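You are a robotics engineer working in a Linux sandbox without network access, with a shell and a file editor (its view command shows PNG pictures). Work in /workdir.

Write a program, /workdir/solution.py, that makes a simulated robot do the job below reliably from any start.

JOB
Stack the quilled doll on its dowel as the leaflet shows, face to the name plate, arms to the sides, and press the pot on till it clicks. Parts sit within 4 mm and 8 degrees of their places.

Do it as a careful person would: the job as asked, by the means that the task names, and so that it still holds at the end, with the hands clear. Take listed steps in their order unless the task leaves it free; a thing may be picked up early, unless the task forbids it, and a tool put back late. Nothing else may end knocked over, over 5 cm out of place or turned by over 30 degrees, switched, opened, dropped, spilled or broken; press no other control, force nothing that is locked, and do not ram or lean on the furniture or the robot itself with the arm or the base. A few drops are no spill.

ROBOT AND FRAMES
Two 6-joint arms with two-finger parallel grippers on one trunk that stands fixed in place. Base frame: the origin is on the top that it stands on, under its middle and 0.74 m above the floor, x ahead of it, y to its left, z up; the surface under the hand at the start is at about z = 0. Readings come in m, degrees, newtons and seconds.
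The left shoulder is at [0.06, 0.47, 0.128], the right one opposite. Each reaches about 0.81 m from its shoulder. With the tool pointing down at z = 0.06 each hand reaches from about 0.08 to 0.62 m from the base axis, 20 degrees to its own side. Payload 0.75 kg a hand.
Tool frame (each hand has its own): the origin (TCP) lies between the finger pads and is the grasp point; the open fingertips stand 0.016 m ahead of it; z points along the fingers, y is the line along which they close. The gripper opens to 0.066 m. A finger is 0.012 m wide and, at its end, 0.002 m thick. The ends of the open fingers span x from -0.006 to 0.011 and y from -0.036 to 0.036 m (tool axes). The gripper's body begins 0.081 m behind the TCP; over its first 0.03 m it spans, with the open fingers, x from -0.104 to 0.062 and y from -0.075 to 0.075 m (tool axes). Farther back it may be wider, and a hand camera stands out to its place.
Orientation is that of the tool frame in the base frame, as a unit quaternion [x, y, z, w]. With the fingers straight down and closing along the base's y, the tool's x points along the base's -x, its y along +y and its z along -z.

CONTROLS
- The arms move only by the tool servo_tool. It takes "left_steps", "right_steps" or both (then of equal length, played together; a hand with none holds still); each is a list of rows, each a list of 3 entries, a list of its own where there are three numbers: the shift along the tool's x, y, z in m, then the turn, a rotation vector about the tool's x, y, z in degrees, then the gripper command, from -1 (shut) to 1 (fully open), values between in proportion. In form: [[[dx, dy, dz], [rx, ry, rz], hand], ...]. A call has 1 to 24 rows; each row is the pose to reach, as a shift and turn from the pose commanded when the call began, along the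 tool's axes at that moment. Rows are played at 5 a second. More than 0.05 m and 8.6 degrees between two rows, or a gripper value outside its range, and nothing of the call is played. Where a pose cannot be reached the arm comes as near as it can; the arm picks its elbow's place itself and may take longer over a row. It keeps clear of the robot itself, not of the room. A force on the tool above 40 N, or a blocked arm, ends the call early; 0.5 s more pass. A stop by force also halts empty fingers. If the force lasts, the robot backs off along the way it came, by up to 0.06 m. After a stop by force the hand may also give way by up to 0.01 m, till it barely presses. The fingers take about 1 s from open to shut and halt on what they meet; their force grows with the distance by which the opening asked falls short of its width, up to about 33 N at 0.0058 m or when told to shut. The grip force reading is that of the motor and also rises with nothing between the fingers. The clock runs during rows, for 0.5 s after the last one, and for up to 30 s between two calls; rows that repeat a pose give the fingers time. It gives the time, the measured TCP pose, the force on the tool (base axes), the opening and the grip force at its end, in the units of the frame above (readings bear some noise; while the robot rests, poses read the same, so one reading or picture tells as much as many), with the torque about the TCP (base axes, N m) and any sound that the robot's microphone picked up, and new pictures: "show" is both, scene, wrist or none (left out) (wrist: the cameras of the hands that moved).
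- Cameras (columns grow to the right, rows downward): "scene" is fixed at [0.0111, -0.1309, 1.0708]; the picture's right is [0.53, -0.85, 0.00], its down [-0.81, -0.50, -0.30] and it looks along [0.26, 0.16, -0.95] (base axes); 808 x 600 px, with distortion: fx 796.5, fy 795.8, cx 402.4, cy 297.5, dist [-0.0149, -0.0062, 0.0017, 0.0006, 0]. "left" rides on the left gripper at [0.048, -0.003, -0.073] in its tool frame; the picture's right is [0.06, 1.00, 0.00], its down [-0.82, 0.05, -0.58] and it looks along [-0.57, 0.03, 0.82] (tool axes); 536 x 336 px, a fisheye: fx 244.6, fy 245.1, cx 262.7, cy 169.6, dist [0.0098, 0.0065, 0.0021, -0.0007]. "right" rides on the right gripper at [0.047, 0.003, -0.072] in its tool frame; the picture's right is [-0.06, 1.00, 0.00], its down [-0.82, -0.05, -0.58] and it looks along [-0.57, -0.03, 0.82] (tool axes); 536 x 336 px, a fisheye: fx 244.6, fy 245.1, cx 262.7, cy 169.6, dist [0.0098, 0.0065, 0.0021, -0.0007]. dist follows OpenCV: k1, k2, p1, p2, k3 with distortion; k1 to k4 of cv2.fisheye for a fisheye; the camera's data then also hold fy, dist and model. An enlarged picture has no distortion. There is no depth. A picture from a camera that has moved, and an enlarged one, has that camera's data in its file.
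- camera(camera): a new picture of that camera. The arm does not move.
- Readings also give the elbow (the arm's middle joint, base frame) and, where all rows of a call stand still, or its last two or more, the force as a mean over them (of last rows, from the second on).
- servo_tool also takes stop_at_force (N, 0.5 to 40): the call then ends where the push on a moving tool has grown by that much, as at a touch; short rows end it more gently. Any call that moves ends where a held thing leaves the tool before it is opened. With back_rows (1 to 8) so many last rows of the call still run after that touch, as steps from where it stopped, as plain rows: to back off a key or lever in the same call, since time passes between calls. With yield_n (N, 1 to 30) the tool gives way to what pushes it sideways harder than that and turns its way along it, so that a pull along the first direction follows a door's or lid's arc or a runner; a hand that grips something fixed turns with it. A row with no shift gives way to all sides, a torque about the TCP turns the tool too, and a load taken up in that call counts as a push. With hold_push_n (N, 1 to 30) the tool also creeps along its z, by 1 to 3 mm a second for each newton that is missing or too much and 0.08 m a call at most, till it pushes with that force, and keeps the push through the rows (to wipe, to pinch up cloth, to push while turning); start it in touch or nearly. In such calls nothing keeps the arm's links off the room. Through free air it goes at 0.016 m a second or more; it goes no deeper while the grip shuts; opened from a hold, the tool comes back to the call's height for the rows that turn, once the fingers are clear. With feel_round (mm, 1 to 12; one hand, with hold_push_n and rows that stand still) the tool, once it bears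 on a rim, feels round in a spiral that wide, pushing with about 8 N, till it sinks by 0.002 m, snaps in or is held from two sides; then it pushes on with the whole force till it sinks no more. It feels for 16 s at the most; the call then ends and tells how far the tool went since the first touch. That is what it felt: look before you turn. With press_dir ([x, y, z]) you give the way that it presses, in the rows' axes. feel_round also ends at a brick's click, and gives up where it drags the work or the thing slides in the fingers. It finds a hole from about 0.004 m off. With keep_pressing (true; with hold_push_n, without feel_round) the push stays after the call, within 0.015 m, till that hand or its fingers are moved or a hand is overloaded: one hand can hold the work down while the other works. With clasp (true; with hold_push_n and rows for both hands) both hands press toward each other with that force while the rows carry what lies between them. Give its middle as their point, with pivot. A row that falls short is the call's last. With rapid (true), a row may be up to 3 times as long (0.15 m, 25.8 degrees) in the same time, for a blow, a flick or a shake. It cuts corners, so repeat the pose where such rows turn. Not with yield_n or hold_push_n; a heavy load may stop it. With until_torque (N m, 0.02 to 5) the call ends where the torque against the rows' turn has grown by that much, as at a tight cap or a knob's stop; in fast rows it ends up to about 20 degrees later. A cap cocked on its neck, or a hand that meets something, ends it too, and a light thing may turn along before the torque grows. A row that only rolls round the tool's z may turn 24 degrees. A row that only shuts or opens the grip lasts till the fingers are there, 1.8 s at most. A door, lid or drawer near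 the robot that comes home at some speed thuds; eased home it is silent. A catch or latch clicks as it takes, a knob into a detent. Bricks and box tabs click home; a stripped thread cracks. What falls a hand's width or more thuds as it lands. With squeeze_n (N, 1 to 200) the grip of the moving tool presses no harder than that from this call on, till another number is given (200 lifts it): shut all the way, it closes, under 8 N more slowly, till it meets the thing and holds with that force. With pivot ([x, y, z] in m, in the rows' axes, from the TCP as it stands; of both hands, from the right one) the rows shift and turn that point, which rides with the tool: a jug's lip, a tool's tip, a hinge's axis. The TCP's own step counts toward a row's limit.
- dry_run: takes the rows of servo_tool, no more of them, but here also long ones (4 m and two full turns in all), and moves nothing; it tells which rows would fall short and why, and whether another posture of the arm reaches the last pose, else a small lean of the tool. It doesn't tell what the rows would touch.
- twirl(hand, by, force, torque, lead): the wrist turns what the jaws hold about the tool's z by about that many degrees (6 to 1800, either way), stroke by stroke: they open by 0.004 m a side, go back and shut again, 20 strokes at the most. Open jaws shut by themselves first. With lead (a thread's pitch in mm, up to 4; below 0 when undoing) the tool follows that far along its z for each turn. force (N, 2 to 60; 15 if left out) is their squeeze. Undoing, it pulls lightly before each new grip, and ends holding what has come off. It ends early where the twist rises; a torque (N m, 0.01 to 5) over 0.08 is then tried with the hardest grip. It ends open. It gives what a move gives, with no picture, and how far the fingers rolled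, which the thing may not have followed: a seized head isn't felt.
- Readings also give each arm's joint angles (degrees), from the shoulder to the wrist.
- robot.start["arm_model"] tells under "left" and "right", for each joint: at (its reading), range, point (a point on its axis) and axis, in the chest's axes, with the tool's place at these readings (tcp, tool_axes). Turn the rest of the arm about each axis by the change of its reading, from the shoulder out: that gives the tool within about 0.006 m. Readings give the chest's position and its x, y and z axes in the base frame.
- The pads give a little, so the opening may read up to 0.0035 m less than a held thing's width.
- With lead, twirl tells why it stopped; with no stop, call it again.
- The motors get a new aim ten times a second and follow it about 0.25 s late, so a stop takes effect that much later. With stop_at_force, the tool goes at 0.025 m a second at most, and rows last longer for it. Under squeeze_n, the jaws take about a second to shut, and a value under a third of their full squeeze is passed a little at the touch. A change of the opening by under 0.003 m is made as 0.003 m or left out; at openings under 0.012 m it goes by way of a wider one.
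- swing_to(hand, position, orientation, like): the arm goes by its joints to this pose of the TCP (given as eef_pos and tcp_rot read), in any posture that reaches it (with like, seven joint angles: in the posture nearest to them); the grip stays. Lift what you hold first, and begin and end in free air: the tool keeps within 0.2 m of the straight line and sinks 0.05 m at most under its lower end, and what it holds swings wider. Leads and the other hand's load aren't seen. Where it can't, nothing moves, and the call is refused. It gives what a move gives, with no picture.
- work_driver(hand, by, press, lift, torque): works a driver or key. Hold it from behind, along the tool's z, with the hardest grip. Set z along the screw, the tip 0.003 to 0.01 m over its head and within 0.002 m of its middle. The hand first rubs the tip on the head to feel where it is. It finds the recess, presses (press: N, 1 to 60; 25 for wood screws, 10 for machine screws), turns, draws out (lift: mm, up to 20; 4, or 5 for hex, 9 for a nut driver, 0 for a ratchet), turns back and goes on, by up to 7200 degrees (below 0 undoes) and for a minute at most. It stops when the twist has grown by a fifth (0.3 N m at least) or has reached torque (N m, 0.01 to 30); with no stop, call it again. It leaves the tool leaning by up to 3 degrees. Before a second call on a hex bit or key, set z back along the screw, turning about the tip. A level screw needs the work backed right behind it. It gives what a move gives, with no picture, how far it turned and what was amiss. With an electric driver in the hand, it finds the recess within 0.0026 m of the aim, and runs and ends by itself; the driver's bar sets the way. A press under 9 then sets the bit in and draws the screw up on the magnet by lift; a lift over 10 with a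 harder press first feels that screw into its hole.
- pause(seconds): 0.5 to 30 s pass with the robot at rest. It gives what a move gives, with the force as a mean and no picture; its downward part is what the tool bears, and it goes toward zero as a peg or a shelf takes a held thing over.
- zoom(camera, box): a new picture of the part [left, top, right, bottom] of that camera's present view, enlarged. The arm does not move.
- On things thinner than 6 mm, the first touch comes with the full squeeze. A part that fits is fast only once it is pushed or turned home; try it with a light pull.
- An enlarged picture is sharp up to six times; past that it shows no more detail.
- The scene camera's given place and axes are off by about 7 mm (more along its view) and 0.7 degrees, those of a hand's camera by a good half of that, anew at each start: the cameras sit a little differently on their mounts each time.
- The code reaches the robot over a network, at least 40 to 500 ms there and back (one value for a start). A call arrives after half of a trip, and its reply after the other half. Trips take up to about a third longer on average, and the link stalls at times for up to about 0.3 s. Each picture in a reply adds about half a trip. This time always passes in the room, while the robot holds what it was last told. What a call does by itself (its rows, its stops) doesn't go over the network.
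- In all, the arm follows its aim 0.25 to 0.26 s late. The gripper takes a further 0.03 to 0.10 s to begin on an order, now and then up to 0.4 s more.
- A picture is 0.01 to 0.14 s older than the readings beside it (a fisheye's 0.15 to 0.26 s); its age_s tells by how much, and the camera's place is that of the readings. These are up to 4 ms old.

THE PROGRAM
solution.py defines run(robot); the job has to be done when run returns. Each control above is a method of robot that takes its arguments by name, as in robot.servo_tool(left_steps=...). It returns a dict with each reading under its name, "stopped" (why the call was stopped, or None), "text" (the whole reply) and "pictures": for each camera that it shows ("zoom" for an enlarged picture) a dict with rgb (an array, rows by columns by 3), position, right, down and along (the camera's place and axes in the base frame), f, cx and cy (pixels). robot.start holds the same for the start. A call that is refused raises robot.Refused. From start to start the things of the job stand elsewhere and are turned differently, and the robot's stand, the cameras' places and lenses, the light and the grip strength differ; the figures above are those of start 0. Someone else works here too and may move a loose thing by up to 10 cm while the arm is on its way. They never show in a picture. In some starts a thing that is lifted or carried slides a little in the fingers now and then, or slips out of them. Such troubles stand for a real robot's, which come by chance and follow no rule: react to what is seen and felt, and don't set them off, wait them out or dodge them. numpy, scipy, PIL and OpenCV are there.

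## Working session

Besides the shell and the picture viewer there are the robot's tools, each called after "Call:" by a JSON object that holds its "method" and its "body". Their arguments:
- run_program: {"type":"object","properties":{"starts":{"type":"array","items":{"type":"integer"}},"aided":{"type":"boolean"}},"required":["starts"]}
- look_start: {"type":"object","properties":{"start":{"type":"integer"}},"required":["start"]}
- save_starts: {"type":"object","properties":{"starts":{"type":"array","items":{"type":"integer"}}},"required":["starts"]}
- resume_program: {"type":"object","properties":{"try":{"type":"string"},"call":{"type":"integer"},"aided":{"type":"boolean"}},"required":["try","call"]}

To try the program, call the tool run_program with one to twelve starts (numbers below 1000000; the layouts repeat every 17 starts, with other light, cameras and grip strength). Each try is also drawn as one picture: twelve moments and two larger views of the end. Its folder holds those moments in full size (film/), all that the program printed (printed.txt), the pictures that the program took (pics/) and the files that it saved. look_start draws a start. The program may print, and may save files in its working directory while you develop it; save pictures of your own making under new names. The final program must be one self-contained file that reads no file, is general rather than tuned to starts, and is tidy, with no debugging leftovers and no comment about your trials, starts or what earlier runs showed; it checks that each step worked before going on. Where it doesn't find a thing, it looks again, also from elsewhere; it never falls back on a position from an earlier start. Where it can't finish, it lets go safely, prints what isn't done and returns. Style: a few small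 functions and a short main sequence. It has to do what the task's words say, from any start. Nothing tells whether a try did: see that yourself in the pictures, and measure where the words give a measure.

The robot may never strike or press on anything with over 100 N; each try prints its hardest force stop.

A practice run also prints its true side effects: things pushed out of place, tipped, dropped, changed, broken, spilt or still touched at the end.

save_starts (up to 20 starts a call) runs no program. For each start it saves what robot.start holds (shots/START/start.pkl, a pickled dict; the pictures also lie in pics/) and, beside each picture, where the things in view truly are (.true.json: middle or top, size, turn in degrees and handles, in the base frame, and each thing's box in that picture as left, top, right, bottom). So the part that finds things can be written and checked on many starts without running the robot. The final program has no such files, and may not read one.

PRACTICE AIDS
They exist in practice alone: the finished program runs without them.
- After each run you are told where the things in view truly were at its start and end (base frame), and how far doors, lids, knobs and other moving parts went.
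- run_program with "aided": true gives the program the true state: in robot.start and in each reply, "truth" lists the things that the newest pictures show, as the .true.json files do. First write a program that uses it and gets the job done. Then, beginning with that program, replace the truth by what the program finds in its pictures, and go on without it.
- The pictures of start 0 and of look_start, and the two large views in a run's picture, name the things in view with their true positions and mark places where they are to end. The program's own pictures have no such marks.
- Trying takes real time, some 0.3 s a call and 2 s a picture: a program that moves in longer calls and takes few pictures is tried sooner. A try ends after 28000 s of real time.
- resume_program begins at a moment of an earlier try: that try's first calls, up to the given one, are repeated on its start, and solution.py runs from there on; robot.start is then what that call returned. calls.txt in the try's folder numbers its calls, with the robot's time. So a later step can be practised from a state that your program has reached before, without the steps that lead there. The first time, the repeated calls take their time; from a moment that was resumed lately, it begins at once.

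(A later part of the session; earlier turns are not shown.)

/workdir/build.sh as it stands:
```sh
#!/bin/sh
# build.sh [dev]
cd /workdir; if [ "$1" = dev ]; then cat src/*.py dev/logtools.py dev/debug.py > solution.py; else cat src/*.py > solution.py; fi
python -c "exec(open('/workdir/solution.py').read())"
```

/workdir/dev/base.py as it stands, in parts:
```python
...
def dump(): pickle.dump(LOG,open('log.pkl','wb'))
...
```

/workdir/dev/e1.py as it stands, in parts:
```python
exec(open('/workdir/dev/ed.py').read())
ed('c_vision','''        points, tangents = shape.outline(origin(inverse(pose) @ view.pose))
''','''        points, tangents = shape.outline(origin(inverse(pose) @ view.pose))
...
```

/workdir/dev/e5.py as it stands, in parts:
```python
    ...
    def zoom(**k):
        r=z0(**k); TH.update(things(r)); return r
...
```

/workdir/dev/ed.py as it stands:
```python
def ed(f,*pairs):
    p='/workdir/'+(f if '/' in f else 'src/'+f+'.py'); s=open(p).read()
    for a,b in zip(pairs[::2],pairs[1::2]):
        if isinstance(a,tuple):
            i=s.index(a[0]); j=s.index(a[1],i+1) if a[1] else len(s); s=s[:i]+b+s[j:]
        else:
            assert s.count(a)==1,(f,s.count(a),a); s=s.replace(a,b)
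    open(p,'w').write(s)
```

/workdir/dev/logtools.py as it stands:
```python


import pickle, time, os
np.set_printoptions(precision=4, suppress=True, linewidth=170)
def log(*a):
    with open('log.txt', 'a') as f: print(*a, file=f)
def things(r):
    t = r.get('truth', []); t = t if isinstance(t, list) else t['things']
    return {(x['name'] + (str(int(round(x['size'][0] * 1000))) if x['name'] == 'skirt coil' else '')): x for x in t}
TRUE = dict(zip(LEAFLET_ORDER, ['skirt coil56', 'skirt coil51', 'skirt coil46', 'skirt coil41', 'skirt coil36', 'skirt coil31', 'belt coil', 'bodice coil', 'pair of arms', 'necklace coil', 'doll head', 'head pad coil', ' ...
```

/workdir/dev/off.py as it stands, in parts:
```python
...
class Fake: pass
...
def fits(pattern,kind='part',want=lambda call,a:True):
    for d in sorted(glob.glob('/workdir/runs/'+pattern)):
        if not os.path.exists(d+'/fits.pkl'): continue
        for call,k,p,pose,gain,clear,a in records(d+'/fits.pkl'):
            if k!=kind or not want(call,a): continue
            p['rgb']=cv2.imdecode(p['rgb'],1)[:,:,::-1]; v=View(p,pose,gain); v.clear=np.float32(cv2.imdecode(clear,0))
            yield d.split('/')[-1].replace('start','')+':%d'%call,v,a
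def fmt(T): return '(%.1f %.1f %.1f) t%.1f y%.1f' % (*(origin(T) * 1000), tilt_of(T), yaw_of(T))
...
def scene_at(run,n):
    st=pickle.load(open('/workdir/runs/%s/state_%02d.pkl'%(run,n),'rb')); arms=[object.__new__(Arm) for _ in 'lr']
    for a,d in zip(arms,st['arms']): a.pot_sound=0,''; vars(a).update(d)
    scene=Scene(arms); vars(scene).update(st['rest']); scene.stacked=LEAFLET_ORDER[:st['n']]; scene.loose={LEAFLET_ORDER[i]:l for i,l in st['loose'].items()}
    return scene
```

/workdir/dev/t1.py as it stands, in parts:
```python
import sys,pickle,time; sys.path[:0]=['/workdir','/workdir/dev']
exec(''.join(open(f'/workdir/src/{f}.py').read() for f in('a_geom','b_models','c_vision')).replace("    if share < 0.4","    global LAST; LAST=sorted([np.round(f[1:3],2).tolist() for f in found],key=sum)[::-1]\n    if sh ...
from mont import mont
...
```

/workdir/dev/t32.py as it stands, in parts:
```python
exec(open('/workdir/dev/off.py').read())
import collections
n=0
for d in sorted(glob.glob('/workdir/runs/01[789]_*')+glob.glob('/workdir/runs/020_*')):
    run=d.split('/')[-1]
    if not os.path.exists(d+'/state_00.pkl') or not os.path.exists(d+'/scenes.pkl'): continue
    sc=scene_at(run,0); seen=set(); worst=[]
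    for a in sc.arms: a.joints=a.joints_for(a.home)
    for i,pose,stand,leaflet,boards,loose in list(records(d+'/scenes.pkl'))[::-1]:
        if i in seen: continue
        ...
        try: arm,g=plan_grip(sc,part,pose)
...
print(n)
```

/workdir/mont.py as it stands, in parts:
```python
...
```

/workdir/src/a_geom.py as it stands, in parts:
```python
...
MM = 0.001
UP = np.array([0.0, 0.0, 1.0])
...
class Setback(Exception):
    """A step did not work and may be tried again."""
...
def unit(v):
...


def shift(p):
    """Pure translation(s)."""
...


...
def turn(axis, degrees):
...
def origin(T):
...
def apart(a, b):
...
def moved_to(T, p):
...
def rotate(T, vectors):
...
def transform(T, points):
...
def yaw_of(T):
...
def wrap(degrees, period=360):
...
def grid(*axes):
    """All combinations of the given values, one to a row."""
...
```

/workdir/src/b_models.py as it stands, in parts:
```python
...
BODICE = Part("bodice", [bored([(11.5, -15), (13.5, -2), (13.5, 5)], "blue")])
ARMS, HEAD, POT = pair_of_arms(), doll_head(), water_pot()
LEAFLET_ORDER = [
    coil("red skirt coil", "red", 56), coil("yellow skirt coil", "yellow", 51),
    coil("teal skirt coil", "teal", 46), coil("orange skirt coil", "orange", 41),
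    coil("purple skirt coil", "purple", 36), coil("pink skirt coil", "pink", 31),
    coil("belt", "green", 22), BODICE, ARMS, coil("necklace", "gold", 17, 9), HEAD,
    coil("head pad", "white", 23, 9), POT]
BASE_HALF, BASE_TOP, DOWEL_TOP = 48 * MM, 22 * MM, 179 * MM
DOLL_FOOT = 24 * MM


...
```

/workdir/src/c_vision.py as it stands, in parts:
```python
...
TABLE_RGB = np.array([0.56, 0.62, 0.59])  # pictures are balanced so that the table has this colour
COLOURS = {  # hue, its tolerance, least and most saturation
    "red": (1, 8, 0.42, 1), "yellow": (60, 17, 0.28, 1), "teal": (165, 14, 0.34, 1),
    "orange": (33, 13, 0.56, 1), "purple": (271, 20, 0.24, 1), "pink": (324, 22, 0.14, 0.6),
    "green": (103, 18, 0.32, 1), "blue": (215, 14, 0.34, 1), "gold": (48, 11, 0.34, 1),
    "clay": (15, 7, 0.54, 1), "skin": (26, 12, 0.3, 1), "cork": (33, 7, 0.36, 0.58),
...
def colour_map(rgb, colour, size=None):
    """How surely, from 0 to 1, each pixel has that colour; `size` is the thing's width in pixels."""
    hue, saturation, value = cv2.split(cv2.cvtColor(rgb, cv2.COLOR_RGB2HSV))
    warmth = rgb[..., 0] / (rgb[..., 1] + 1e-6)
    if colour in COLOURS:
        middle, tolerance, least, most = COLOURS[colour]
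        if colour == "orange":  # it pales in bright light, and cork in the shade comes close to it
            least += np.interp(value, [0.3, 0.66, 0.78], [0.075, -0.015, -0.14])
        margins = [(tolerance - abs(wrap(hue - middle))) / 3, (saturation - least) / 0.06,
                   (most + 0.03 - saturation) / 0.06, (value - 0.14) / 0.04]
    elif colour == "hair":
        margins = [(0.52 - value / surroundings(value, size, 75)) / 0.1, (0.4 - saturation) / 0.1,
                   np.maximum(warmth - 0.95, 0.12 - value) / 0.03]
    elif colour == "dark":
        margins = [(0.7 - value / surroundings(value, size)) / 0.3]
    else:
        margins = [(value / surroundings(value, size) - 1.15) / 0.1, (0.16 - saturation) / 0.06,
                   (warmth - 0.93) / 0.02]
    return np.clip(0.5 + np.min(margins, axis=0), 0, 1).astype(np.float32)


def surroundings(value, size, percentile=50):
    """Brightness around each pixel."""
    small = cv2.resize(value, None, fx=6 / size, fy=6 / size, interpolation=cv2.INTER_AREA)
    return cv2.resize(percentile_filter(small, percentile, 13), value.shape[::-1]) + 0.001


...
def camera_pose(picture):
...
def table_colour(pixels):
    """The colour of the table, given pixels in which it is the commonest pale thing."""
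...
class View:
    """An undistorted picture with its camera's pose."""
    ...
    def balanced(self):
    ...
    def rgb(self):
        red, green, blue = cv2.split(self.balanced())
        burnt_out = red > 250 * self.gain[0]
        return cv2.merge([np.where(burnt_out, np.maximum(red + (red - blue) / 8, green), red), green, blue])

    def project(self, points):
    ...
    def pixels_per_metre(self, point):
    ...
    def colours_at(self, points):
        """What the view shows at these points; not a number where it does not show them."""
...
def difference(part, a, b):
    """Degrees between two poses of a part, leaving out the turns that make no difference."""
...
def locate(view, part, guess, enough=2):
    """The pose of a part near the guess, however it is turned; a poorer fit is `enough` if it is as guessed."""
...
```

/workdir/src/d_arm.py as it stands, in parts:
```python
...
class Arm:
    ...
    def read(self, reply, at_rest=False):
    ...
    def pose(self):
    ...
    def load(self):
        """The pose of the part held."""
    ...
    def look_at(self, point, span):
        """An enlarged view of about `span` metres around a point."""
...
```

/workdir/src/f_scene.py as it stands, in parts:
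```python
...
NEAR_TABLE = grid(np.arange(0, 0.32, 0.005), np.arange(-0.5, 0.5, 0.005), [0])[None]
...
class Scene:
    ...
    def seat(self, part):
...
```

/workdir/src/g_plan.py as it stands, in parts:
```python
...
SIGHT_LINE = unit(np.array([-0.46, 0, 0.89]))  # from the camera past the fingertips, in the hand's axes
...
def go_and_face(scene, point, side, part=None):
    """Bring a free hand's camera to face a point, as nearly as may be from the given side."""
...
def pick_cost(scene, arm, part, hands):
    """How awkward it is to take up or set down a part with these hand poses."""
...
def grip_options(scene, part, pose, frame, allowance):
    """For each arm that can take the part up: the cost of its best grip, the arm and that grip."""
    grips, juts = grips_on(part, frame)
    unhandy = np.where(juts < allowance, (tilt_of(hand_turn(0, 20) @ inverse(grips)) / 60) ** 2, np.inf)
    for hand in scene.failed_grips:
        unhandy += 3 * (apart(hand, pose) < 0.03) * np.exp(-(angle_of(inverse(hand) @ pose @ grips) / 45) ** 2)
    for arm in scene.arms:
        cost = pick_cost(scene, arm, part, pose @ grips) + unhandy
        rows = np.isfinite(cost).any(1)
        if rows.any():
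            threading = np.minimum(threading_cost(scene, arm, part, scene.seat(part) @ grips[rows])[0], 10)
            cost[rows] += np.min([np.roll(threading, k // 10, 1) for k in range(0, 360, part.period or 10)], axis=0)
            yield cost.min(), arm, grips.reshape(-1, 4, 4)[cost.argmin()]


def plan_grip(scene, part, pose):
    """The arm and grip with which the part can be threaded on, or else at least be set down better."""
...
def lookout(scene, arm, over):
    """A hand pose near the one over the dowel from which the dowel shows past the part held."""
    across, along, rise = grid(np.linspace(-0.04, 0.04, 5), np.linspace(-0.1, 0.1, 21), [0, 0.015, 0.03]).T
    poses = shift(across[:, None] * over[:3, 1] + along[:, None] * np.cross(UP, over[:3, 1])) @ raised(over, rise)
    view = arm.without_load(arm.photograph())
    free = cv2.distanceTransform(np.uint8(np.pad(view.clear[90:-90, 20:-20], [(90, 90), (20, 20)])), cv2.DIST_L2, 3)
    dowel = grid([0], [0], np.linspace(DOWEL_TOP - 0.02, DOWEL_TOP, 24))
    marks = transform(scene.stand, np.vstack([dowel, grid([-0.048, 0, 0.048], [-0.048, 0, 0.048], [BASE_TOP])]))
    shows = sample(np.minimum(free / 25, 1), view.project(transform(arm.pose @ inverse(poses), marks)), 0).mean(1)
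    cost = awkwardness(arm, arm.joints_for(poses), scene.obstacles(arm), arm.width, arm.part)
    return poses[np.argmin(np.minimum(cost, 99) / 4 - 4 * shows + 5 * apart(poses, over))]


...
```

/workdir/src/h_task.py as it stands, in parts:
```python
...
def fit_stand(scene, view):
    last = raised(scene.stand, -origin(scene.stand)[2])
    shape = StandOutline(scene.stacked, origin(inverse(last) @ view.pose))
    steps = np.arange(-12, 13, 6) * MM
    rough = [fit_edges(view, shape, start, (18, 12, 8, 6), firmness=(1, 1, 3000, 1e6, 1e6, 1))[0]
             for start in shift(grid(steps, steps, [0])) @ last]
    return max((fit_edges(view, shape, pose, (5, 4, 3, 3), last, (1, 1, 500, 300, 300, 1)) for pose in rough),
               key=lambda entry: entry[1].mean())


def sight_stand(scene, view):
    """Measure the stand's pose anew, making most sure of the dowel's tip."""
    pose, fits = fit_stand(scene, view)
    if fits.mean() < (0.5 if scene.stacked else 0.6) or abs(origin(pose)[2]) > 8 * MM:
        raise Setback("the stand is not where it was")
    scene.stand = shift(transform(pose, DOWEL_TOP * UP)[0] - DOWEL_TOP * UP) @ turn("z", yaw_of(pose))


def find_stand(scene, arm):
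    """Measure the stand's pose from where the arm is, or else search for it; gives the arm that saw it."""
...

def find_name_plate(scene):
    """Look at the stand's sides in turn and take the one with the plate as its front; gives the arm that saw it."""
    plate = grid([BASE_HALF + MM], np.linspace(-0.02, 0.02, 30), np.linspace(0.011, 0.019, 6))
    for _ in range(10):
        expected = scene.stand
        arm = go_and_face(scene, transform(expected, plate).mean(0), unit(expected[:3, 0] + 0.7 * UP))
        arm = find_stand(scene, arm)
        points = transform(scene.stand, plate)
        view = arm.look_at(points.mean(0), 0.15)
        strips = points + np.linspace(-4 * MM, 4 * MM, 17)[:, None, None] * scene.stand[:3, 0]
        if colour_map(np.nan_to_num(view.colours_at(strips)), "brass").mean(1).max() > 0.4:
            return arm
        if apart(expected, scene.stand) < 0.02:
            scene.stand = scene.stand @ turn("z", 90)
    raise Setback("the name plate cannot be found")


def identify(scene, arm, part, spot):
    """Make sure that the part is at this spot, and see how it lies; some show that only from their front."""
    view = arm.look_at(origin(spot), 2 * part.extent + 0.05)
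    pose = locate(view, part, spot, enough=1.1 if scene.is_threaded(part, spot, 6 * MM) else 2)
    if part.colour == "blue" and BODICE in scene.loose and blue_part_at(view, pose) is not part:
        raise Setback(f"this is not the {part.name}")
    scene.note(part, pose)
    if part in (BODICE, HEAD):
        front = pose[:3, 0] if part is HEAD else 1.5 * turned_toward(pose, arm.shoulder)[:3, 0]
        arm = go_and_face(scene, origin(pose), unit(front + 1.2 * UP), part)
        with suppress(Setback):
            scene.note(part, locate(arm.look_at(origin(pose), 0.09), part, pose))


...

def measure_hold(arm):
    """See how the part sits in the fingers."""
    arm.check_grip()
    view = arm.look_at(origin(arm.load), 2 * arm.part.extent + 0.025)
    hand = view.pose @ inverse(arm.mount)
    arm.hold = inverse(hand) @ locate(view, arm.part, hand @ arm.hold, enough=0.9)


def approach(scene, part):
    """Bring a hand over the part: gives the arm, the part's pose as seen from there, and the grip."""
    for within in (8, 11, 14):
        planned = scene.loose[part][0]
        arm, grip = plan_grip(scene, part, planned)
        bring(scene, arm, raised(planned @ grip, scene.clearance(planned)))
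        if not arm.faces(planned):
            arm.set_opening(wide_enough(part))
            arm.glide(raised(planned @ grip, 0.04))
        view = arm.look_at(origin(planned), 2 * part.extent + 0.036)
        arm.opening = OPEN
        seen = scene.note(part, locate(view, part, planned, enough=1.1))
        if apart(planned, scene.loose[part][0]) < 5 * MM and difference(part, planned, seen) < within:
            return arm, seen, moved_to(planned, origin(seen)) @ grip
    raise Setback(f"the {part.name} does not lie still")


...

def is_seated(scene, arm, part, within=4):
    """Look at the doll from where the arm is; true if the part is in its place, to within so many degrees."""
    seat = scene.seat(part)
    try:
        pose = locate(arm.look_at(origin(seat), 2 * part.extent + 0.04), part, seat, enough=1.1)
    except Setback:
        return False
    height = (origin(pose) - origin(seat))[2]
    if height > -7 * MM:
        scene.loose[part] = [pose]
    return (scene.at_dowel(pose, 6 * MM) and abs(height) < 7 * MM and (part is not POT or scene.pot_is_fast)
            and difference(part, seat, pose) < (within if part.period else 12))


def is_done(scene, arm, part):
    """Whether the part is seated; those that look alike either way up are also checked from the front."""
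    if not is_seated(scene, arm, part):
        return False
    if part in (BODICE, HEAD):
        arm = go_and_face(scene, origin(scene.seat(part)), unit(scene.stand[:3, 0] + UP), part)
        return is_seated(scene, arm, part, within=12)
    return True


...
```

View /workdir/v/a.png

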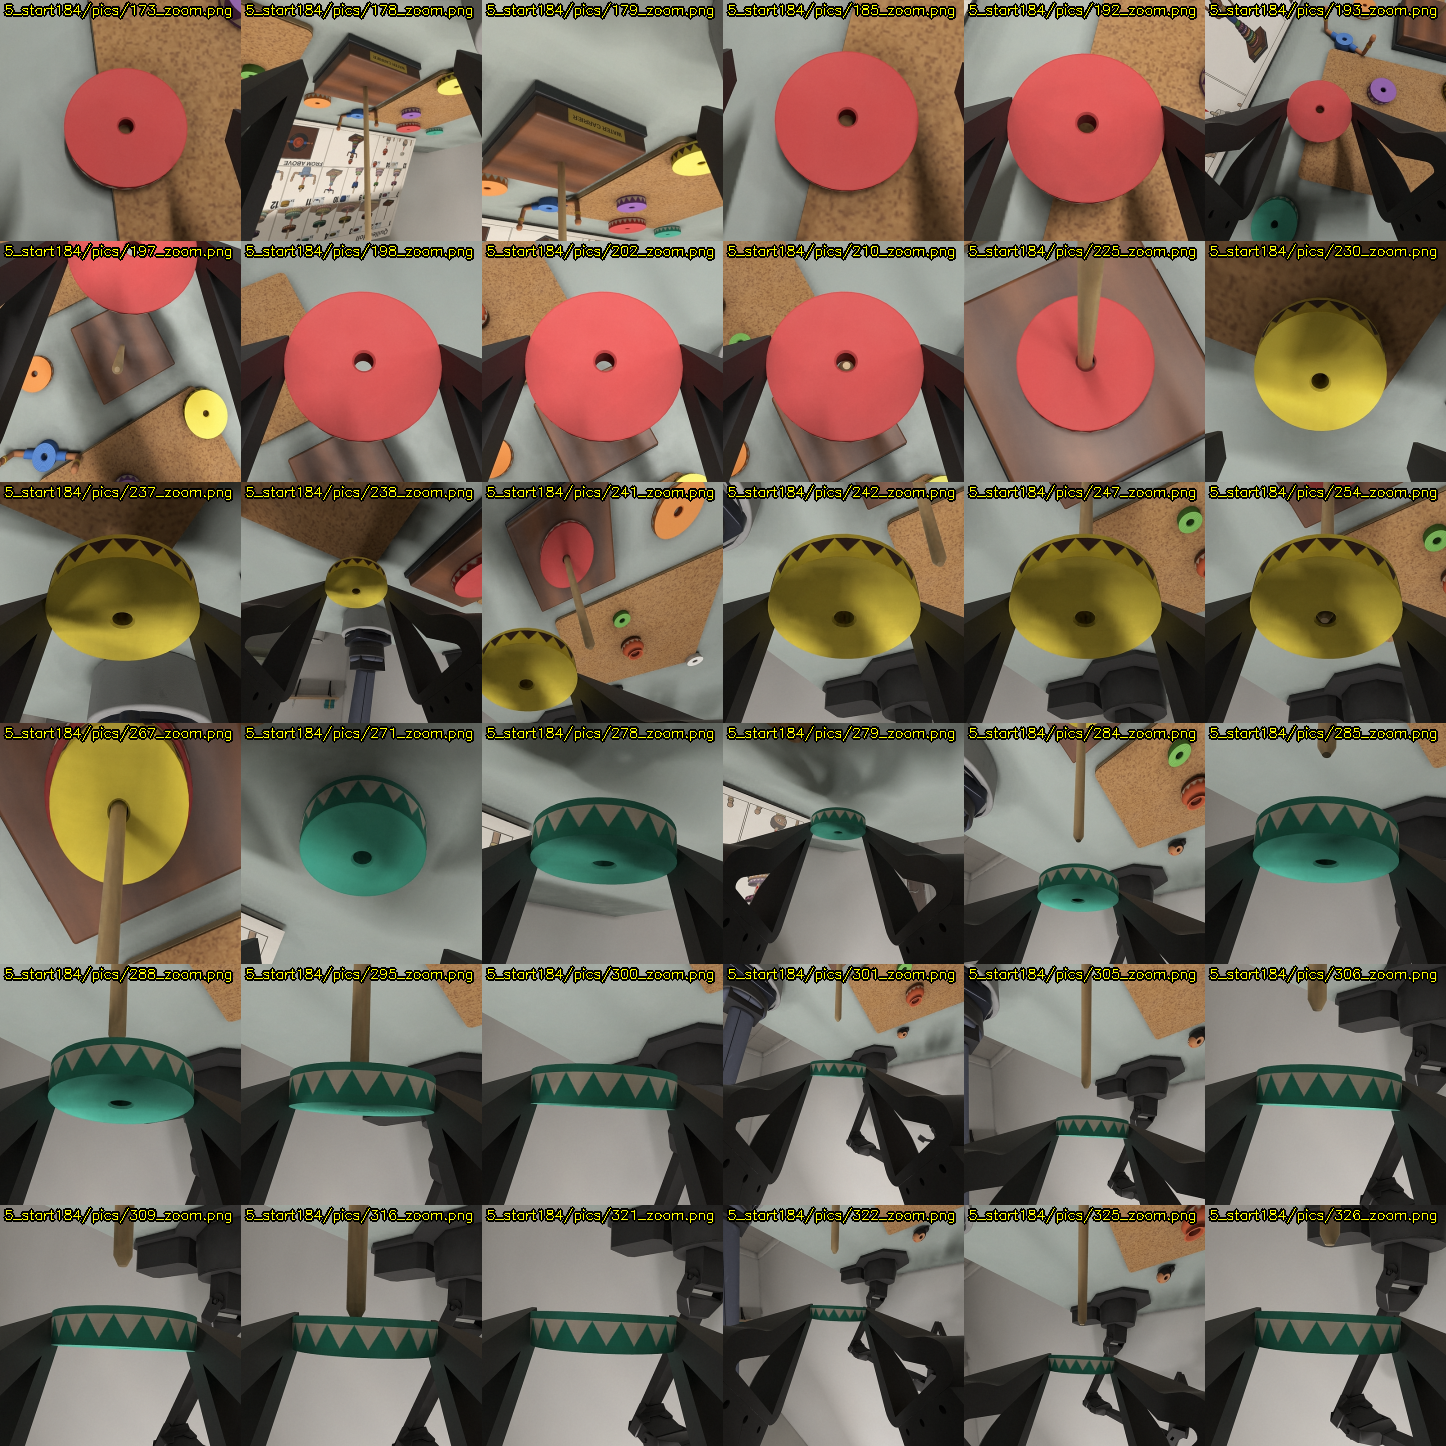

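```bash
cd /workdir && cat runs/0{17,19,20,23,26,30,32}_*/log.txt | grep -E "PLAN|MISSED" | awk '/PLAN/{for(i=1;i<=NF;i++)if($i=="tilt")t=$(i+1); n[t]++} /MISSED/{m[t]++} END{for(t in n)print t,n[t],m[t]+0}' | sort -n | tr '\n' ';'; echo; cat > dev/t56.py <<'E'
exec(open('/workdir/dev/off.py').read())
import json
def pic(run,n):
    d=json.load(open(f'/workdir/runs/{run}/pics/{n:03d}_zoom.json')); d['rgb']=cv2.imread(f'/workdir/runs/{run}/pics/{n:03d}_zoom.png')[:,:,::-1]; return d
if __name__=='__main__':
  sc=Fake(); sc.stacked=LEAFLET_ORDER[:2]
  for f in sorted(glob.glob('/workdir/runs/035_start184/pics/*zoom.json')):
    n=int(f.split('/')[-1][:3]); 
    if not 280<n<430: continue
    p=pic('035_start184',n)
    if not 380<p['f']<560: continue
    v=View(p,camera_pose(p),np.ones(3)/255); out=[]
    for dx,dy in ((0,0),(.004,0),(0,.004),(-.004,-.004)):
        sc.stand=shift([.176+dx,-.037+dy,0])@turn('z',179); T,ft=fit_stand(sc,v); out.append('y%.0f %.2f'%(yaw_of(T),ft.mean()))
    print(n,p['f'],out)
E
python dev/t56.py
```

```text
-126 2 1;-119 2 0;-112 1 0;-105 1 0;-98 2 0;-70 1 0;-42 12 0;-28 11 0;-21 6 0;-14 1 0;-7 7 0;0 31 0;7 5 0;14 19 0;19 1 0;20 1 0;21 64 0;28 59 1;35 70 0;42 174 8;49 96 3;56 3 0;58 1 0;63 8 0;70 6 0;77 12 0;84 8 1;91 3 0;98 9 0;105 7 0;112 11 0;126 5 0;133 3 0;140 4 0;
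407 528.1 ['y176 0.47', 'y176 0.47', 'y176 0.47', 'y176 0.45']
```

```bash
cd /workdir && sed -i 's/if not 380<p\[.f.\]<560: continue/if not p["f"]<560: continue/' dev/t56.py && python dev/t56.py | cut -c1-100;  cat runs/0{17,19,20,23,26,30,32}_*/log.txt | grep -E "PLAN.*tilt -(42|28|35|70|98|1[0-9][0-9]) " | cut -d' ' -f3- | sed 's/pick [0-9.]* //; s/heading.*//' | sort | uniq -c
```

```text
284 357.3 ['y176 0.81', 'y176 0.81', 'y176 0.82', 'y176 0.81']
301 243.8 ['y175 0.79', 'y175 0.79', 'y175 0.79', 'y175 0.80']
305 317.9 ['y-164 0.73', 'y165 0.73', 'y-168 0.72', 'y174 0.72']
322 243.8 ['y169 0.50', 'y-180 0.50', 'y160 0.50', 'y-148 0.50']
325 288.4 ['y-165 0.72', 'y-167 0.72', 'y168 0.71', 'y168 0.72']
343 243.8 ['y-92 0.45', 'y168 0.44', 'y-173 0.45', 'y-92 0.45']
346 292.3 ['y-174 0.72', 'y-165 0.72', 'y166 0.71', 'y169 0.72']
364 243.8 ['y91 0.68', 'y-91 0.69', 'y93 0.67', 'y-14 0.71']
367 301.4 ['y-171 0.71', 'y-161 0.74', 'y171 0.71', 'y170 0.71']
384 243.8 ['y9 0.46', 'y-168 0.46', 'y-168 0.47', 'y-3 0.46']
388 259.5 ['y172 0.69', 'y-174 0.69', 'y93 0.60', 'y-133 0.69']
407 528.1 ['y176 0.47', 'y176 0.47', 'y176 0.47', 'y176 0.45']
421 243.8 ['y179 0.64', 'y179 0.65', 'y179 0.64', 'y179 0.64']
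      2 orange skirt coil left tilt -28 
      3 orange skirt coil right tilt -28 
      1 pot left tilt -112 
      1 pot right tilt -105 
      2 pot right tilt -119 
      2 pot right tilt -126 
      1 pot right tilt -70 
      2 pot right tilt -98 
      1 purple skirt coil left tilt -28 
      3 red skirt coil right tilt -42 
      1 teal skirt coil left tilt -28 
      9 teal skirt coil left tilt -42 
      4 yellow skirt coil left tilt -28 
```

```bash
cd /workdir && cat > dev/t57.py <<'E'
__name__='x'; exec(open('/workdir/dev/t56.py').read())
run='035_start186'; ims=[]
from scipy.ndimage import label
for f in sorted(glob.glob(f'/workdir/runs/{run}/pics/*zoom.json'))[:48:3]:
    n=int(f.split('/')[-1].split('_')[0]); p=pic(run,n); v=View(p,camera_pose(p),np.ones(3)/255)
    tab=table_colour(np.nan_to_num(v.colours_at(NEAR_TABLE)))*255; v=View(p,camera_pose(p),TABLE_RGB/tab)
    u=v.project(np.array([.208,.16,.01])).astype(int); 
    if not (30<u).all() or not (u<506).all(): continue
    w=np.s_[u[1]-30:u[1]+30,u[0]-30:u[0]+30]; raw=p['rgb'][w].astype(int); m=(raw[...,0]>=raw[...,1])&(raw[...,2]>=raw[...,1])&(raw[...,0]>200)
    if m.sum()<20: continue
    hsv=cv2.cvtColor(v.rgb[w].copy(),cv2.COLOR_RGB2HSV)[m]
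    print(n,'table',tab.round(),'raw',np.median(raw[m],0),'hsv',np.median(hsv,0).round(2),'map %.2f'%colour_map(v.rgb[w].copy(),'pink')[m].mean())
E
python dev/t57.py; cat > dev/t58.py <<'E'
exec(open('/workdir/dev/off.py').read())
import json
out={}
for d in glob.glob('/workdir/runs/*'):
    s=int(d.split('start')[1].split('_')[0]) if 'start' in d else None
    for side in('left','right'):
        fs=sorted(glob.glob(d+f'/pics/*_{side}.png'))
        if fs: out[s,side]=table_colour(cv2.imread(fs[0])[:120,150:390,::-1]).round()
print(len(out),sorted([(int(v.max()),k[0],k[1][0]) for k,v in out.items()])[::-1][:14]); print(sorted([(int(v.max()),k[0],k[1][0]) for k,v in out.items()])[:10])
E
python dev/t58.py
```

```text
6 table [189. 201. 196.] raw [255. 217. 253.] hsv [293.44   0.12   0.76] map 0.04
12 table [222. 238. 232.] raw [255. 247. 255.] hsv [240.     0.01   0.65] map 0.00
18 table [190. 204. 198.] raw [254. 213. 252.] hsv [297.3    0.11   0.73] map 0.00
23 table [227. 243. 237.] raw [255. 244. 255.] hsv [271.47   0.02   0.63] map 0.00
29 table [214. 229. 223.] raw [244. 173. 215.] hsv [324.95   0.27   0.63] map 0.99
35 table [202. 217. 211.] raw [250. 187. 227.] hsv [320.46   0.23   0.68] map 0.94
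41 table [208. 223. 216.] raw [254. 192. 235.] hsv [316.94   0.22   0.69] map 0.91
47 table [207. 222. 217.] raw [254. 206. 249.] hsv [303.62   0.16   0.69] map 0.51
77 table [169. 181. 180.] raw [240. 196. 236.] hsv [309.49   0.16   0.79] map 0.69
83 table [178. 191. 190.] raw [236. 197. 234.] hsv [308.03   0.14   0.74] map 0.39
89 table [168. 180. 178.] raw [230.5 194.  229. ] hsv [306.09   0.13   0.76] map 0.36
156 [(198, 6, 'l'), (195, 186, 'l'), (191, 176, 'l'), (187, 125, 'l'), (184, 114, 'l'), (182, 11, 'r'), (178, 172, 'l'), (177, 11, 'l'), (175, 126, 'r'), (175, 111, 'r'), (173, 181, 'r'), (172, 135, 'r'), (171, 179, 'r'), (171, 17, 'r')]
[(75, 148, 'l'), (104, 1706, 'r'), (113, 125, 'r'), (114, 122, 'l'), (115, 106, 'r'), (116, 152, 'l'), (117, 10, 'l'), (117, 152, 'r'), (118, 4, 'r'), (119, 22, 'r')]
```

```bash
cd /workdir && python - <<'E'
exec(open('/workdir/dev/ed.py').read())
ed('c_vision','''COLOURS = {''','''GLARE = 1.5  # the brightness given to pixels that are burnt out to white
COLOURS = {''',
'''                   (most + 0.03 - saturation) / 0.06, (value - 0.14) / 0.04]
''','''                   (most + 0.03 - saturation) / 0.06, (value - 0.14) / 0.04]
        if colour == "pink":  # so pale that it can burn out
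            margins = np.where(value > 0.8 * GLARE, 1, margins)
''',
'''cv2.resize(value, None, fx''','''cv2.resize(np.minimum(value, 1), None, fx''',
'''        red, green, blue = cv2.split(self.balanced())
        burnt_out = red > 250 * self.gain[0]
        return cv2.merge([np.where(burnt_out, np.maximum(red + (red - blue) / 8, green), red), green, blue])
''','''        """The balanced picture, with a guess at what too much light has cut off."""
        rgb = self.balanced()
        (red, green, blue), burnt_out = cv2.split(rgb), rgb > self.gain * [250, 222, 250]
        fuller = np.max([red + (red - blue) / 8, green, green + 1.6 * (blue - green)], axis=0)
        rgb[..., 0] = np.where(burnt_out[..., 0], fuller, red)
        rgb[burnt_out.all(2)] = GLARE
        return rgb
''')
ed('h_task','firmness=(1, 1, 3000, 1e6, 1e6, 1))','firmness=(1, 1, 3000, 1e6, 1e6, 40))','(1, 1, 500, 300, 300, 1))','(1, 1, 500, 300, 300, 40))',
'''    """Measure the stand's pose anew, making most sure of the dowel's tip."""''',
'''    """Measure the stand's place anew, making most sure of the dowel's tip, and its turn if its base shows."""''',
'''    scene.stand = shift(transform(pose, DOWEL_TOP * UP)[0] - DOWEL_TOP * UP) @ turn("z", yaw_of(pose))
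''','''    base_shows = np.isfinite(view.colours_at(transform(pose[None], BASE_MARKS))).mean() > 0.5
    turned = wrap(yaw_of(pose) - yaw_of(scene.stand), 90) * base_shows
    scene.stand = moved_to(scene.stand @ turn("z", turned), transform(pose, DOWEL_TOP * UP)[0] - DOWEL_TOP * UP)
''')
ed('b_models','''DOLL_FOOT = 24 * MM
''','''BASE_MARKS = grid([-BASE_HALF, 0, BASE_HALF], [-BASE_HALF, 0, BASE_HALF], [BASE_TOP])
DOLL_FOOT = 24 * MM
''')
ed('g_plan','grid([-0.048, 0, 0.048], [-0.048, 0, 0.048], [BASE_TOP])','BASE_MARKS')
E
cat > dev/t59.py <<'E'
exec(open('/workdir/dev/off.py').read())
import collections
K=int(sys.argv[1]); LEVEL=float(sys.argv[2]); M=int(sys.argv[3]); only=eval(sys.argv[4]) if len(sys.argv)>4 else range(13)
cnt=collections.Counter(); bad=collections.defaultdict(list); EN={'measure_hold':.9,'approach':1.1,'is_seated':1.1}; ims=[]
for n,v,a in fits('0[123][0279]_*','part',lambda c,a:c%2==K and c//2%M==0 and a[2] is not None and a[4] in('examine','approach') and a[0] in only):
    part=LEAFLET_ORDER[a[0]]; rng=np.random.default_rng(int(n.split(':')[1])); k=LEVEL*v.gain[1]/.62*(1+rng.uniform(-.03,.03,3))
    p=dict(v.picture); p['rgb']=np.uint8(np.clip(p['rgb']*k+rng.normal(size=p['rgb'].shape)*(1.5 if LEVEL<120 else 0),0,255)); w=View(p,v.pose,v.gain/k); w.clear=v.clear
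    try: T=locate(w,part,a[1],EN.get(a[4],2))
    except Setback: T=None
    cnt[part.name]+=1
    if T is None or apart(T,a[2])>.003 or difference(part,T,a[2])>8:
        bad[part.name].append(n+a[4][0]+('' if T is None else '~')); ims.append(np.hstack([cv2.resize(p['rgb'][:,:,::-1],(150,150)),cv2.resize(np.uint8(255*colour_map(w.rgb,part.colour,2*part.radius*w.pixels_per_metre(origin(a[2]))))[...,None].repeat(3,2),(150,150))]))
for k in cnt: print(k,cnt[k],bad[k])
pickle.dump(ims,open(f'/tmp/ims{K}.pkl','wb'))
E
(python dev/t59.py 0 228 2 > /tmp/a0.txt & python dev/t59.py 1 228 2 > /tmp/a1.txt; wait); cat /tmp/a0.txt /tmp/a1.txt | sort | cut -c1-200
```

```text
belt 15 []
belt 21 []
bodice 10 []
bodice 25 ['019_2:113e']
head 22 ['017_0:564a~']
head 45 ['017_0:561a~', '017_6:881e~', '019_15:601e~', '019_8:93e~', '020_31:637e~']
head pad 12 ['017_6:868e~']
head pad 8 []
necklace 15 []
necklace 24 []
orange skirt coil 12 ['017_12:121e', '032_152:133e']
orange skirt coil 17 ['019_3:128e']
pair of arms 13 ['017_16:589e~', '017_6:101e']
pair of arms 17 ['017_9:108e~', '019_8:476e~']
pink skirt coil 15 []
pink skirt coil 16 []
pot 33 ['017_0:984e~', '017_1:676e~', '017_1:740e~', '017_1:792a~', '017_1:796a~', '017_1:960a~', '017_12:772a~', '017_12:776a~', '017_12:808e~', '017_12:812a~', '017_12:972a~', '017_13:904a~', '017_1
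pot 43 ['017_0:913e~', '017_0:993e~', '017_0:997a~', '017_0:1033e~', '017_0:1269e~', '017_0:1273a~', '017_0:1277a~', '017_1:753a~', '017_1:933e~', '017_1:937a~', '017_12:941e~', '017_12:945a~', '017_1
purple skirt coil 15 []
purple skirt coil 16 []
red skirt coil 11 []
red skirt coil 16 []
teal skirt coil 15 []
teal skirt coil 16 []
yellow skirt coil 15 ['030_1706:140e']
yellow skirt coil 19 []
```

```bash
cd /workdir && sed -i "s/    cnt\[part.name\]+=1/    cnt[part.name]+=1\n    if T is not None and (apart(T,a[2])>.003 or difference(part,T,a[2])>8):\n        with suppress(Setback): a=(*a[:2],locate(v,part,a[1],EN.get(a[4],2)),*a[3:])/" dev/t59.py && cat > dev/t60.py <<'E'
import pickle,numpy as np,cv2
ims=sum((pickle.load(open(f'/tmp/ims{k}.pkl','rb')) for k in (0,1)),[])[:20]
while len(ims)%4 or not ims: ims.append(np.zeros((150,300,3),np.uint8))
cv2.imwrite('/workdir/v/a.png',np.vstack([np.hstack(ims[i:i+4]) for i in range(0,len(ims),4)]))
E
(python dev/t59.py 0 228 2 '(1,3,7,8,10,11,12)' > /tmp/a0.txt & python dev/t59.py 1 228 2 '(1,3,7,8,10,11,12)' > /tmp/a1.txt; wait); cat /tmp/a0.txt /tmp/a1.txt | cut -c1-200; python dev/t60.py
```

```text
pair of arms 17 []
orange skirt coil 17 ['019_3:128e']
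head 22 []
pot 33 ['017_13:908a']
head pad 12 ['017_6:868e~']
yellow skirt coil 15 ['030_1706:140e']
bodice 10 []
pair of arms 13 ['017_6:101e']
head 45 ['019_15:601e~']
pot 43 ['017_6:1185e']
orange skirt coil 12 ['017_12:121e', '032_152:133e']
bodice 25 ['019_2:113e']
head pad 8 []
yellow skirt coil 19 []
```

View /workdir/v/a.png

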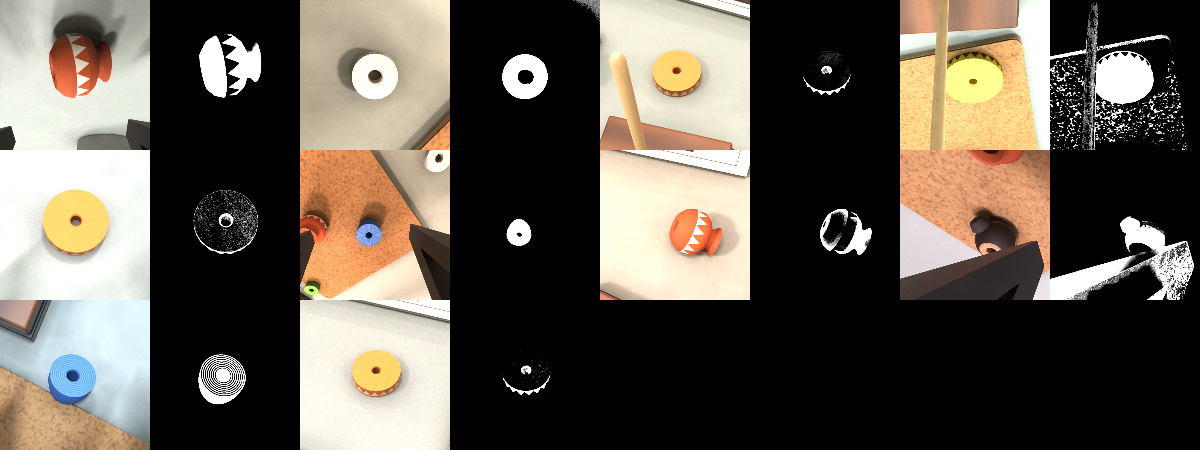

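```bash
cd /workdir && python - <<'E'
exec(open('/workdir/dev/ed.py').read())
ed('c_vision','''        fuller = np.max([red + (red - blue) / 8, green, green + 1.6 * (blue - green)], axis=0)
        rgb[..., 0] = np.where(burnt_out[..., 0], fuller, red)
''','''        if_warm = np.where(burnt_out[..., 1], green, np.minimum(1.8 * green - 0.8 * blue, 2.4 * blue))
        if_pink = green + 1.6 * (blue - green)
        rgb[..., 0] = np.where(burnt_out[..., 0], np.max([red + (red - blue) / 8, if_warm, if_pink], axis=0), red)
''','"blue": (215, 14,','"blue": (213, 16,')
E
(python dev/t59.py 0 228 2 '(1,3,7,9,10)' > /tmp/a0.txt & python dev/t59.py 1 228 2 '(1,3,7,9,10)' > /tmp/a1.txt; wait); cat /tmp/a0.txt /tmp/a1.txt | cut -c1-200
cat > dev/t61.py <<'E'
exec(open('/workdir/dev/off.py').read())
_t=threading_cost; W=[0]
def threading_cost(scene,arm,part,hands):
    c,s=_t(scene,arm,part,hands); return c+W[0]*np.maximum(rotate(hands,SIGHT_LINE)[...,2]+0.55,0),s
import re
done=set()
for d in sorted(glob.glob('/workdir/runs/0[123]*/log.txt')):
    run=d.split('/')[-2]
    if run<'017': continue
    for name in set(re.findall(r'PLAN ([a-z ]+) pick [^\n]* tilt -(?:42|35|28) ',open(d).read())):
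        lay=int(run.split('start')[1])%17
        if (lay,name) in done: continue
        done.add((lay,name)); n=[p.name for p in LEAFLET_ORDER].index(name); sc=scene_at(run,n); part=LEAFLET_ORDER[n]; out=[]
        if not sc.loose[part]: continue
        for W[0] in (0,5,10,30):
            arm,g=plan_grip(sc,part,sc.loose[part][0]); c,s=_t(sc,arm,part,sc.seat(part)@turn('z',np.arange(0,360,10))@g)
            out.append('%s %.0f pick %.1f thr %.1f'%(arm.side[0],np.degrees(np.arctan2(g[2,0],-g[2,2])),pick_cost(sc,arm,part,(sc.loose[part][0]@g)[None])[0],c.min()))
        print(lay,name[:6],fmt(sc.loose[part][0])[:24],out)
E
python dev/t61.py
```

```text
necklace 24 []
orange skirt coil 17 []
head 22 []
yellow skirt coil 15 ['030_1706:140e']
bodice 10 []
head 45 ['019_15:601e~']
orange skirt coil 12 ['017_12:121e']
bodice 25 []
yellow skirt coil 19 []
necklace 15 []
16 orange (431.7 -114.3 5.0) t0.0  ['r -35 pick 0.8 thr 0.3', 'r -28 pick 0.9 thr 0.4', 'r -28 pick 0.9 thr 0.4', 'r -28 pick 0.9 thr 0.4']
9 teal s (336.3 14.4 5.0) t0.0 y- ['l -28 pick 0.9 thr 0.7', 'l -28 pick 0.9 thr 0.7', 'l -28 pick 0.9 thr 0.7', 'l -28 pick 0.9 thr 0.7']
11 red sk (389.5 6.0 5.0) t0.0 y-0 ['r -42 pick 0.7 thr 0.8', 'r -28 pick 0.9 thr 1.1', 'r -28 pick 0.9 thr 1.1', 'r -28 pick 0.9 thr 1.1']
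14 teal s (342.4 284.7 5.0) t0.0 y ['l -42 pick 0.7 thr 0.3', 'l 42 pick 0.7 thr 1.2', 'l 42 pick 0.7 thr 1.2', 'l 42 pick 0.7 thr 1.2']
14 yellow (126.3 76.7 13.0) t0.0 y ['l -28 pick 0.2 thr 0.8', 'l -28 pick 0.2 thr 0.8', 'l -28 pick 0.2 thr 0.8', 'l -28 pick 0.2 thr 0.8']
15 teal s (317.4 21.7 5.0) t0.0 y- ['l -42 pick 0.7 thr 0.3', 'r 42 pick 0.7 thr 1.3', 'r 42 pick 0.7 thr 1.3', 'r 42 pick 0.7 thr 1.3']
3 teal s (437.0 299.3 5.0) t0.0 y ['l -42 pick 0.7 thr 0.3', 'l 42 pick 0.7 thr 1.2', 'l 42 pick 0.7 thr 1.2', 'l 42 pick 0.7 thr 1.2']
3 yellow (225.7 97.9 12.7) t0.0 y ['l -28 pick 0.1 thr 0.9', 'l -28 pick 0.1 thr 0.9', 'l -28 pick 0.1 thr 0.9', 'l -28 pick 0.1 thr 0.9']
3 orange (424.9 -24.2 5.0) t0.0 y ['r -28 pick 0.9 thr 0.4', 'r -28 pick 0.9 thr 0.4', 'r -28 pick 0.9 thr 0.4', 'r -28 pick 0.9 thr 0.4']
7 purple (378.6 20.8 5.0) t0.0 y- ['l -28 pick 0.9 thr 0.2', 'l -28 pick 0.9 thr 0.2', 'l -28 pick 0.9 thr 0.2', 'l -28 pick 0.9 thr 0.2']
0 teal s (84.3 127.3 5.0) t0.0 y- ['l -42 pick 0.7 thr 0.3', 'l 42 pick 0.7 thr 1.2', 'l 42 pick 0.7 thr 1.2', 'l 42 pick 0.7 thr 1.2']
4 orange (323.9 12.9 5.0) t0.0 y- ['l -28 pick 0.9 thr 0.4', 'l -28 pick 0.9 thr 0.4', 'l -28 pick 0.9 thr 0.4', 'l -28 pick 0.9 thr 0.4']
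```

```bash
cd /workdir && python - <<'E'
import re
exec(open('/workdir/dev/ed.py').read())
s=open('src/h_task.py').read()
old=s[s.index('def find_name_plate'):s.index('def identify')]
new='''def shows_name_plate(scene):
    """Look at what is taken for the stand's front; true if the plate is there."""
    plate = grid([BASE_HALF + MM], np.linspace(-0.02, 0.02, 30), np.linspace(0.011, 0.019, 6))
    arm = go_and_face(scene, transform(scene.stand, plate).mean(0), unit(scene.stand[:3, 0] + 0.7 * UP))
    with suppress(Setback):
        sight_stand(scene, arm.look_at(origin(scene.stand) + 0.06 * UP, 0.24))
    points = transform(scene.stand, plate)
    view = arm.look_at(points.mean(0), 0.15)
    strips = points + np.linspace(-4 * MM, 4 * MM, 17)[:, None, None] * scene.stand[:3, 0]
    return colour_map(np.nan_to_num(view.colours_at(strips)), "brass").mean(1).max() > 0.4


def find_name_plate(scene):
    """Look at the stand's sides in turn and take the one with the plate as its front."""
    for _ in range(12):
        if shows_name_plate(scene):
            return
        expected = scene.stand
        find_stand(scene, go_and_face(scene, origin(expected), next(scene.sides)))
        if apart(expected, scene.stand) < 0.01:
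            scene.stand = scene.stand @ turn("z", 90)
    raise Setback("the name plate cannot be found")


'''
ed('h_task',old,new,
'''    """Whether the part is seated; those that look alike either way up are also checked from the front."""
    if not is_seated(scene, arm, part):
        return False
    if part in (BODICE, HEAD):
        arm = go_and_face(scene, origin(scene.seat(part)), unit(scene.stand[:3, 0] + UP), part)
        return is_seated(scene, arm, part, within=12)
    return True
''','''    """Whether the part is seated; bodice and head are also checked from the side of the name plate."""
    seated, front = is_seated(scene, arm, part), scene.stand[:3, 0]
    if seated and part in (BODICE, HEAD):
        arm = go_and_face(scene, origin(scene.seat(part)), unit(front + UP), part)
        seated = is_seated(scene, arm, part, within=12)
        find_name_plate(scene)
    return seated and front @ scene.stand[:3, 0] > 0.7
''')
ed('g_plan','''    for hand in scene.failed_grips:
''','''    unhandy += 10 * np.maximum(-0.47 - grips[..., 2, 0], 0)  # a low camera cannot tell how far off the dowel is
    for hand in scene.failed_grips:
''')
E
grep -n "find_name_plate\|find_stand" src/*.py dev/debug.py | cut -c1-140; python dev/t32.py; echo "hook('shows_name_plate', lambda r, sc: log(DBG['calls'], '  plate seen' if r else '!! NO PLATE', fmt(sc.stand)))" >> dev/debug.py; ./build.sh dev; awk 'length>120' src/*.py
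```

```text
src/h_task.py:53:    find_name_plate(scene)
src/h_task.py:76:def find_stand(scene, arm):
src/h_task.py:101:def find_name_plate(scene):
src/h_task.py:107:        find_stand(scene, go_and_face(scene, origin(expected), next(scene.sides)))
src/h_task.py:229:    find_stand(scene, arm)
src/h_task.py:327:        find_name_plate(scene)
src/h_task.py:338:                if is_done(scene, find_stand(scene, onlooker), part):
dev/debug.py:50:for _n in ('find_stand', 'free_hands', 'examine', 'take_hold', 'find_part', 'guide_down', 'let_go', 'thread_on', 'find_name_
017_start16 pair of arms pick 1.7 thread 0.3 (473.7 -278.1 9.4) t24.7 y-9.9 [ 20.  40.  71.  10.  86. -13.]
020_start31 head pick 0.4 thread inf (205.7 -340.0 15.0) t138.7 y17.4 [ 56. -17. 153. -18.  44.  39.]
281
```

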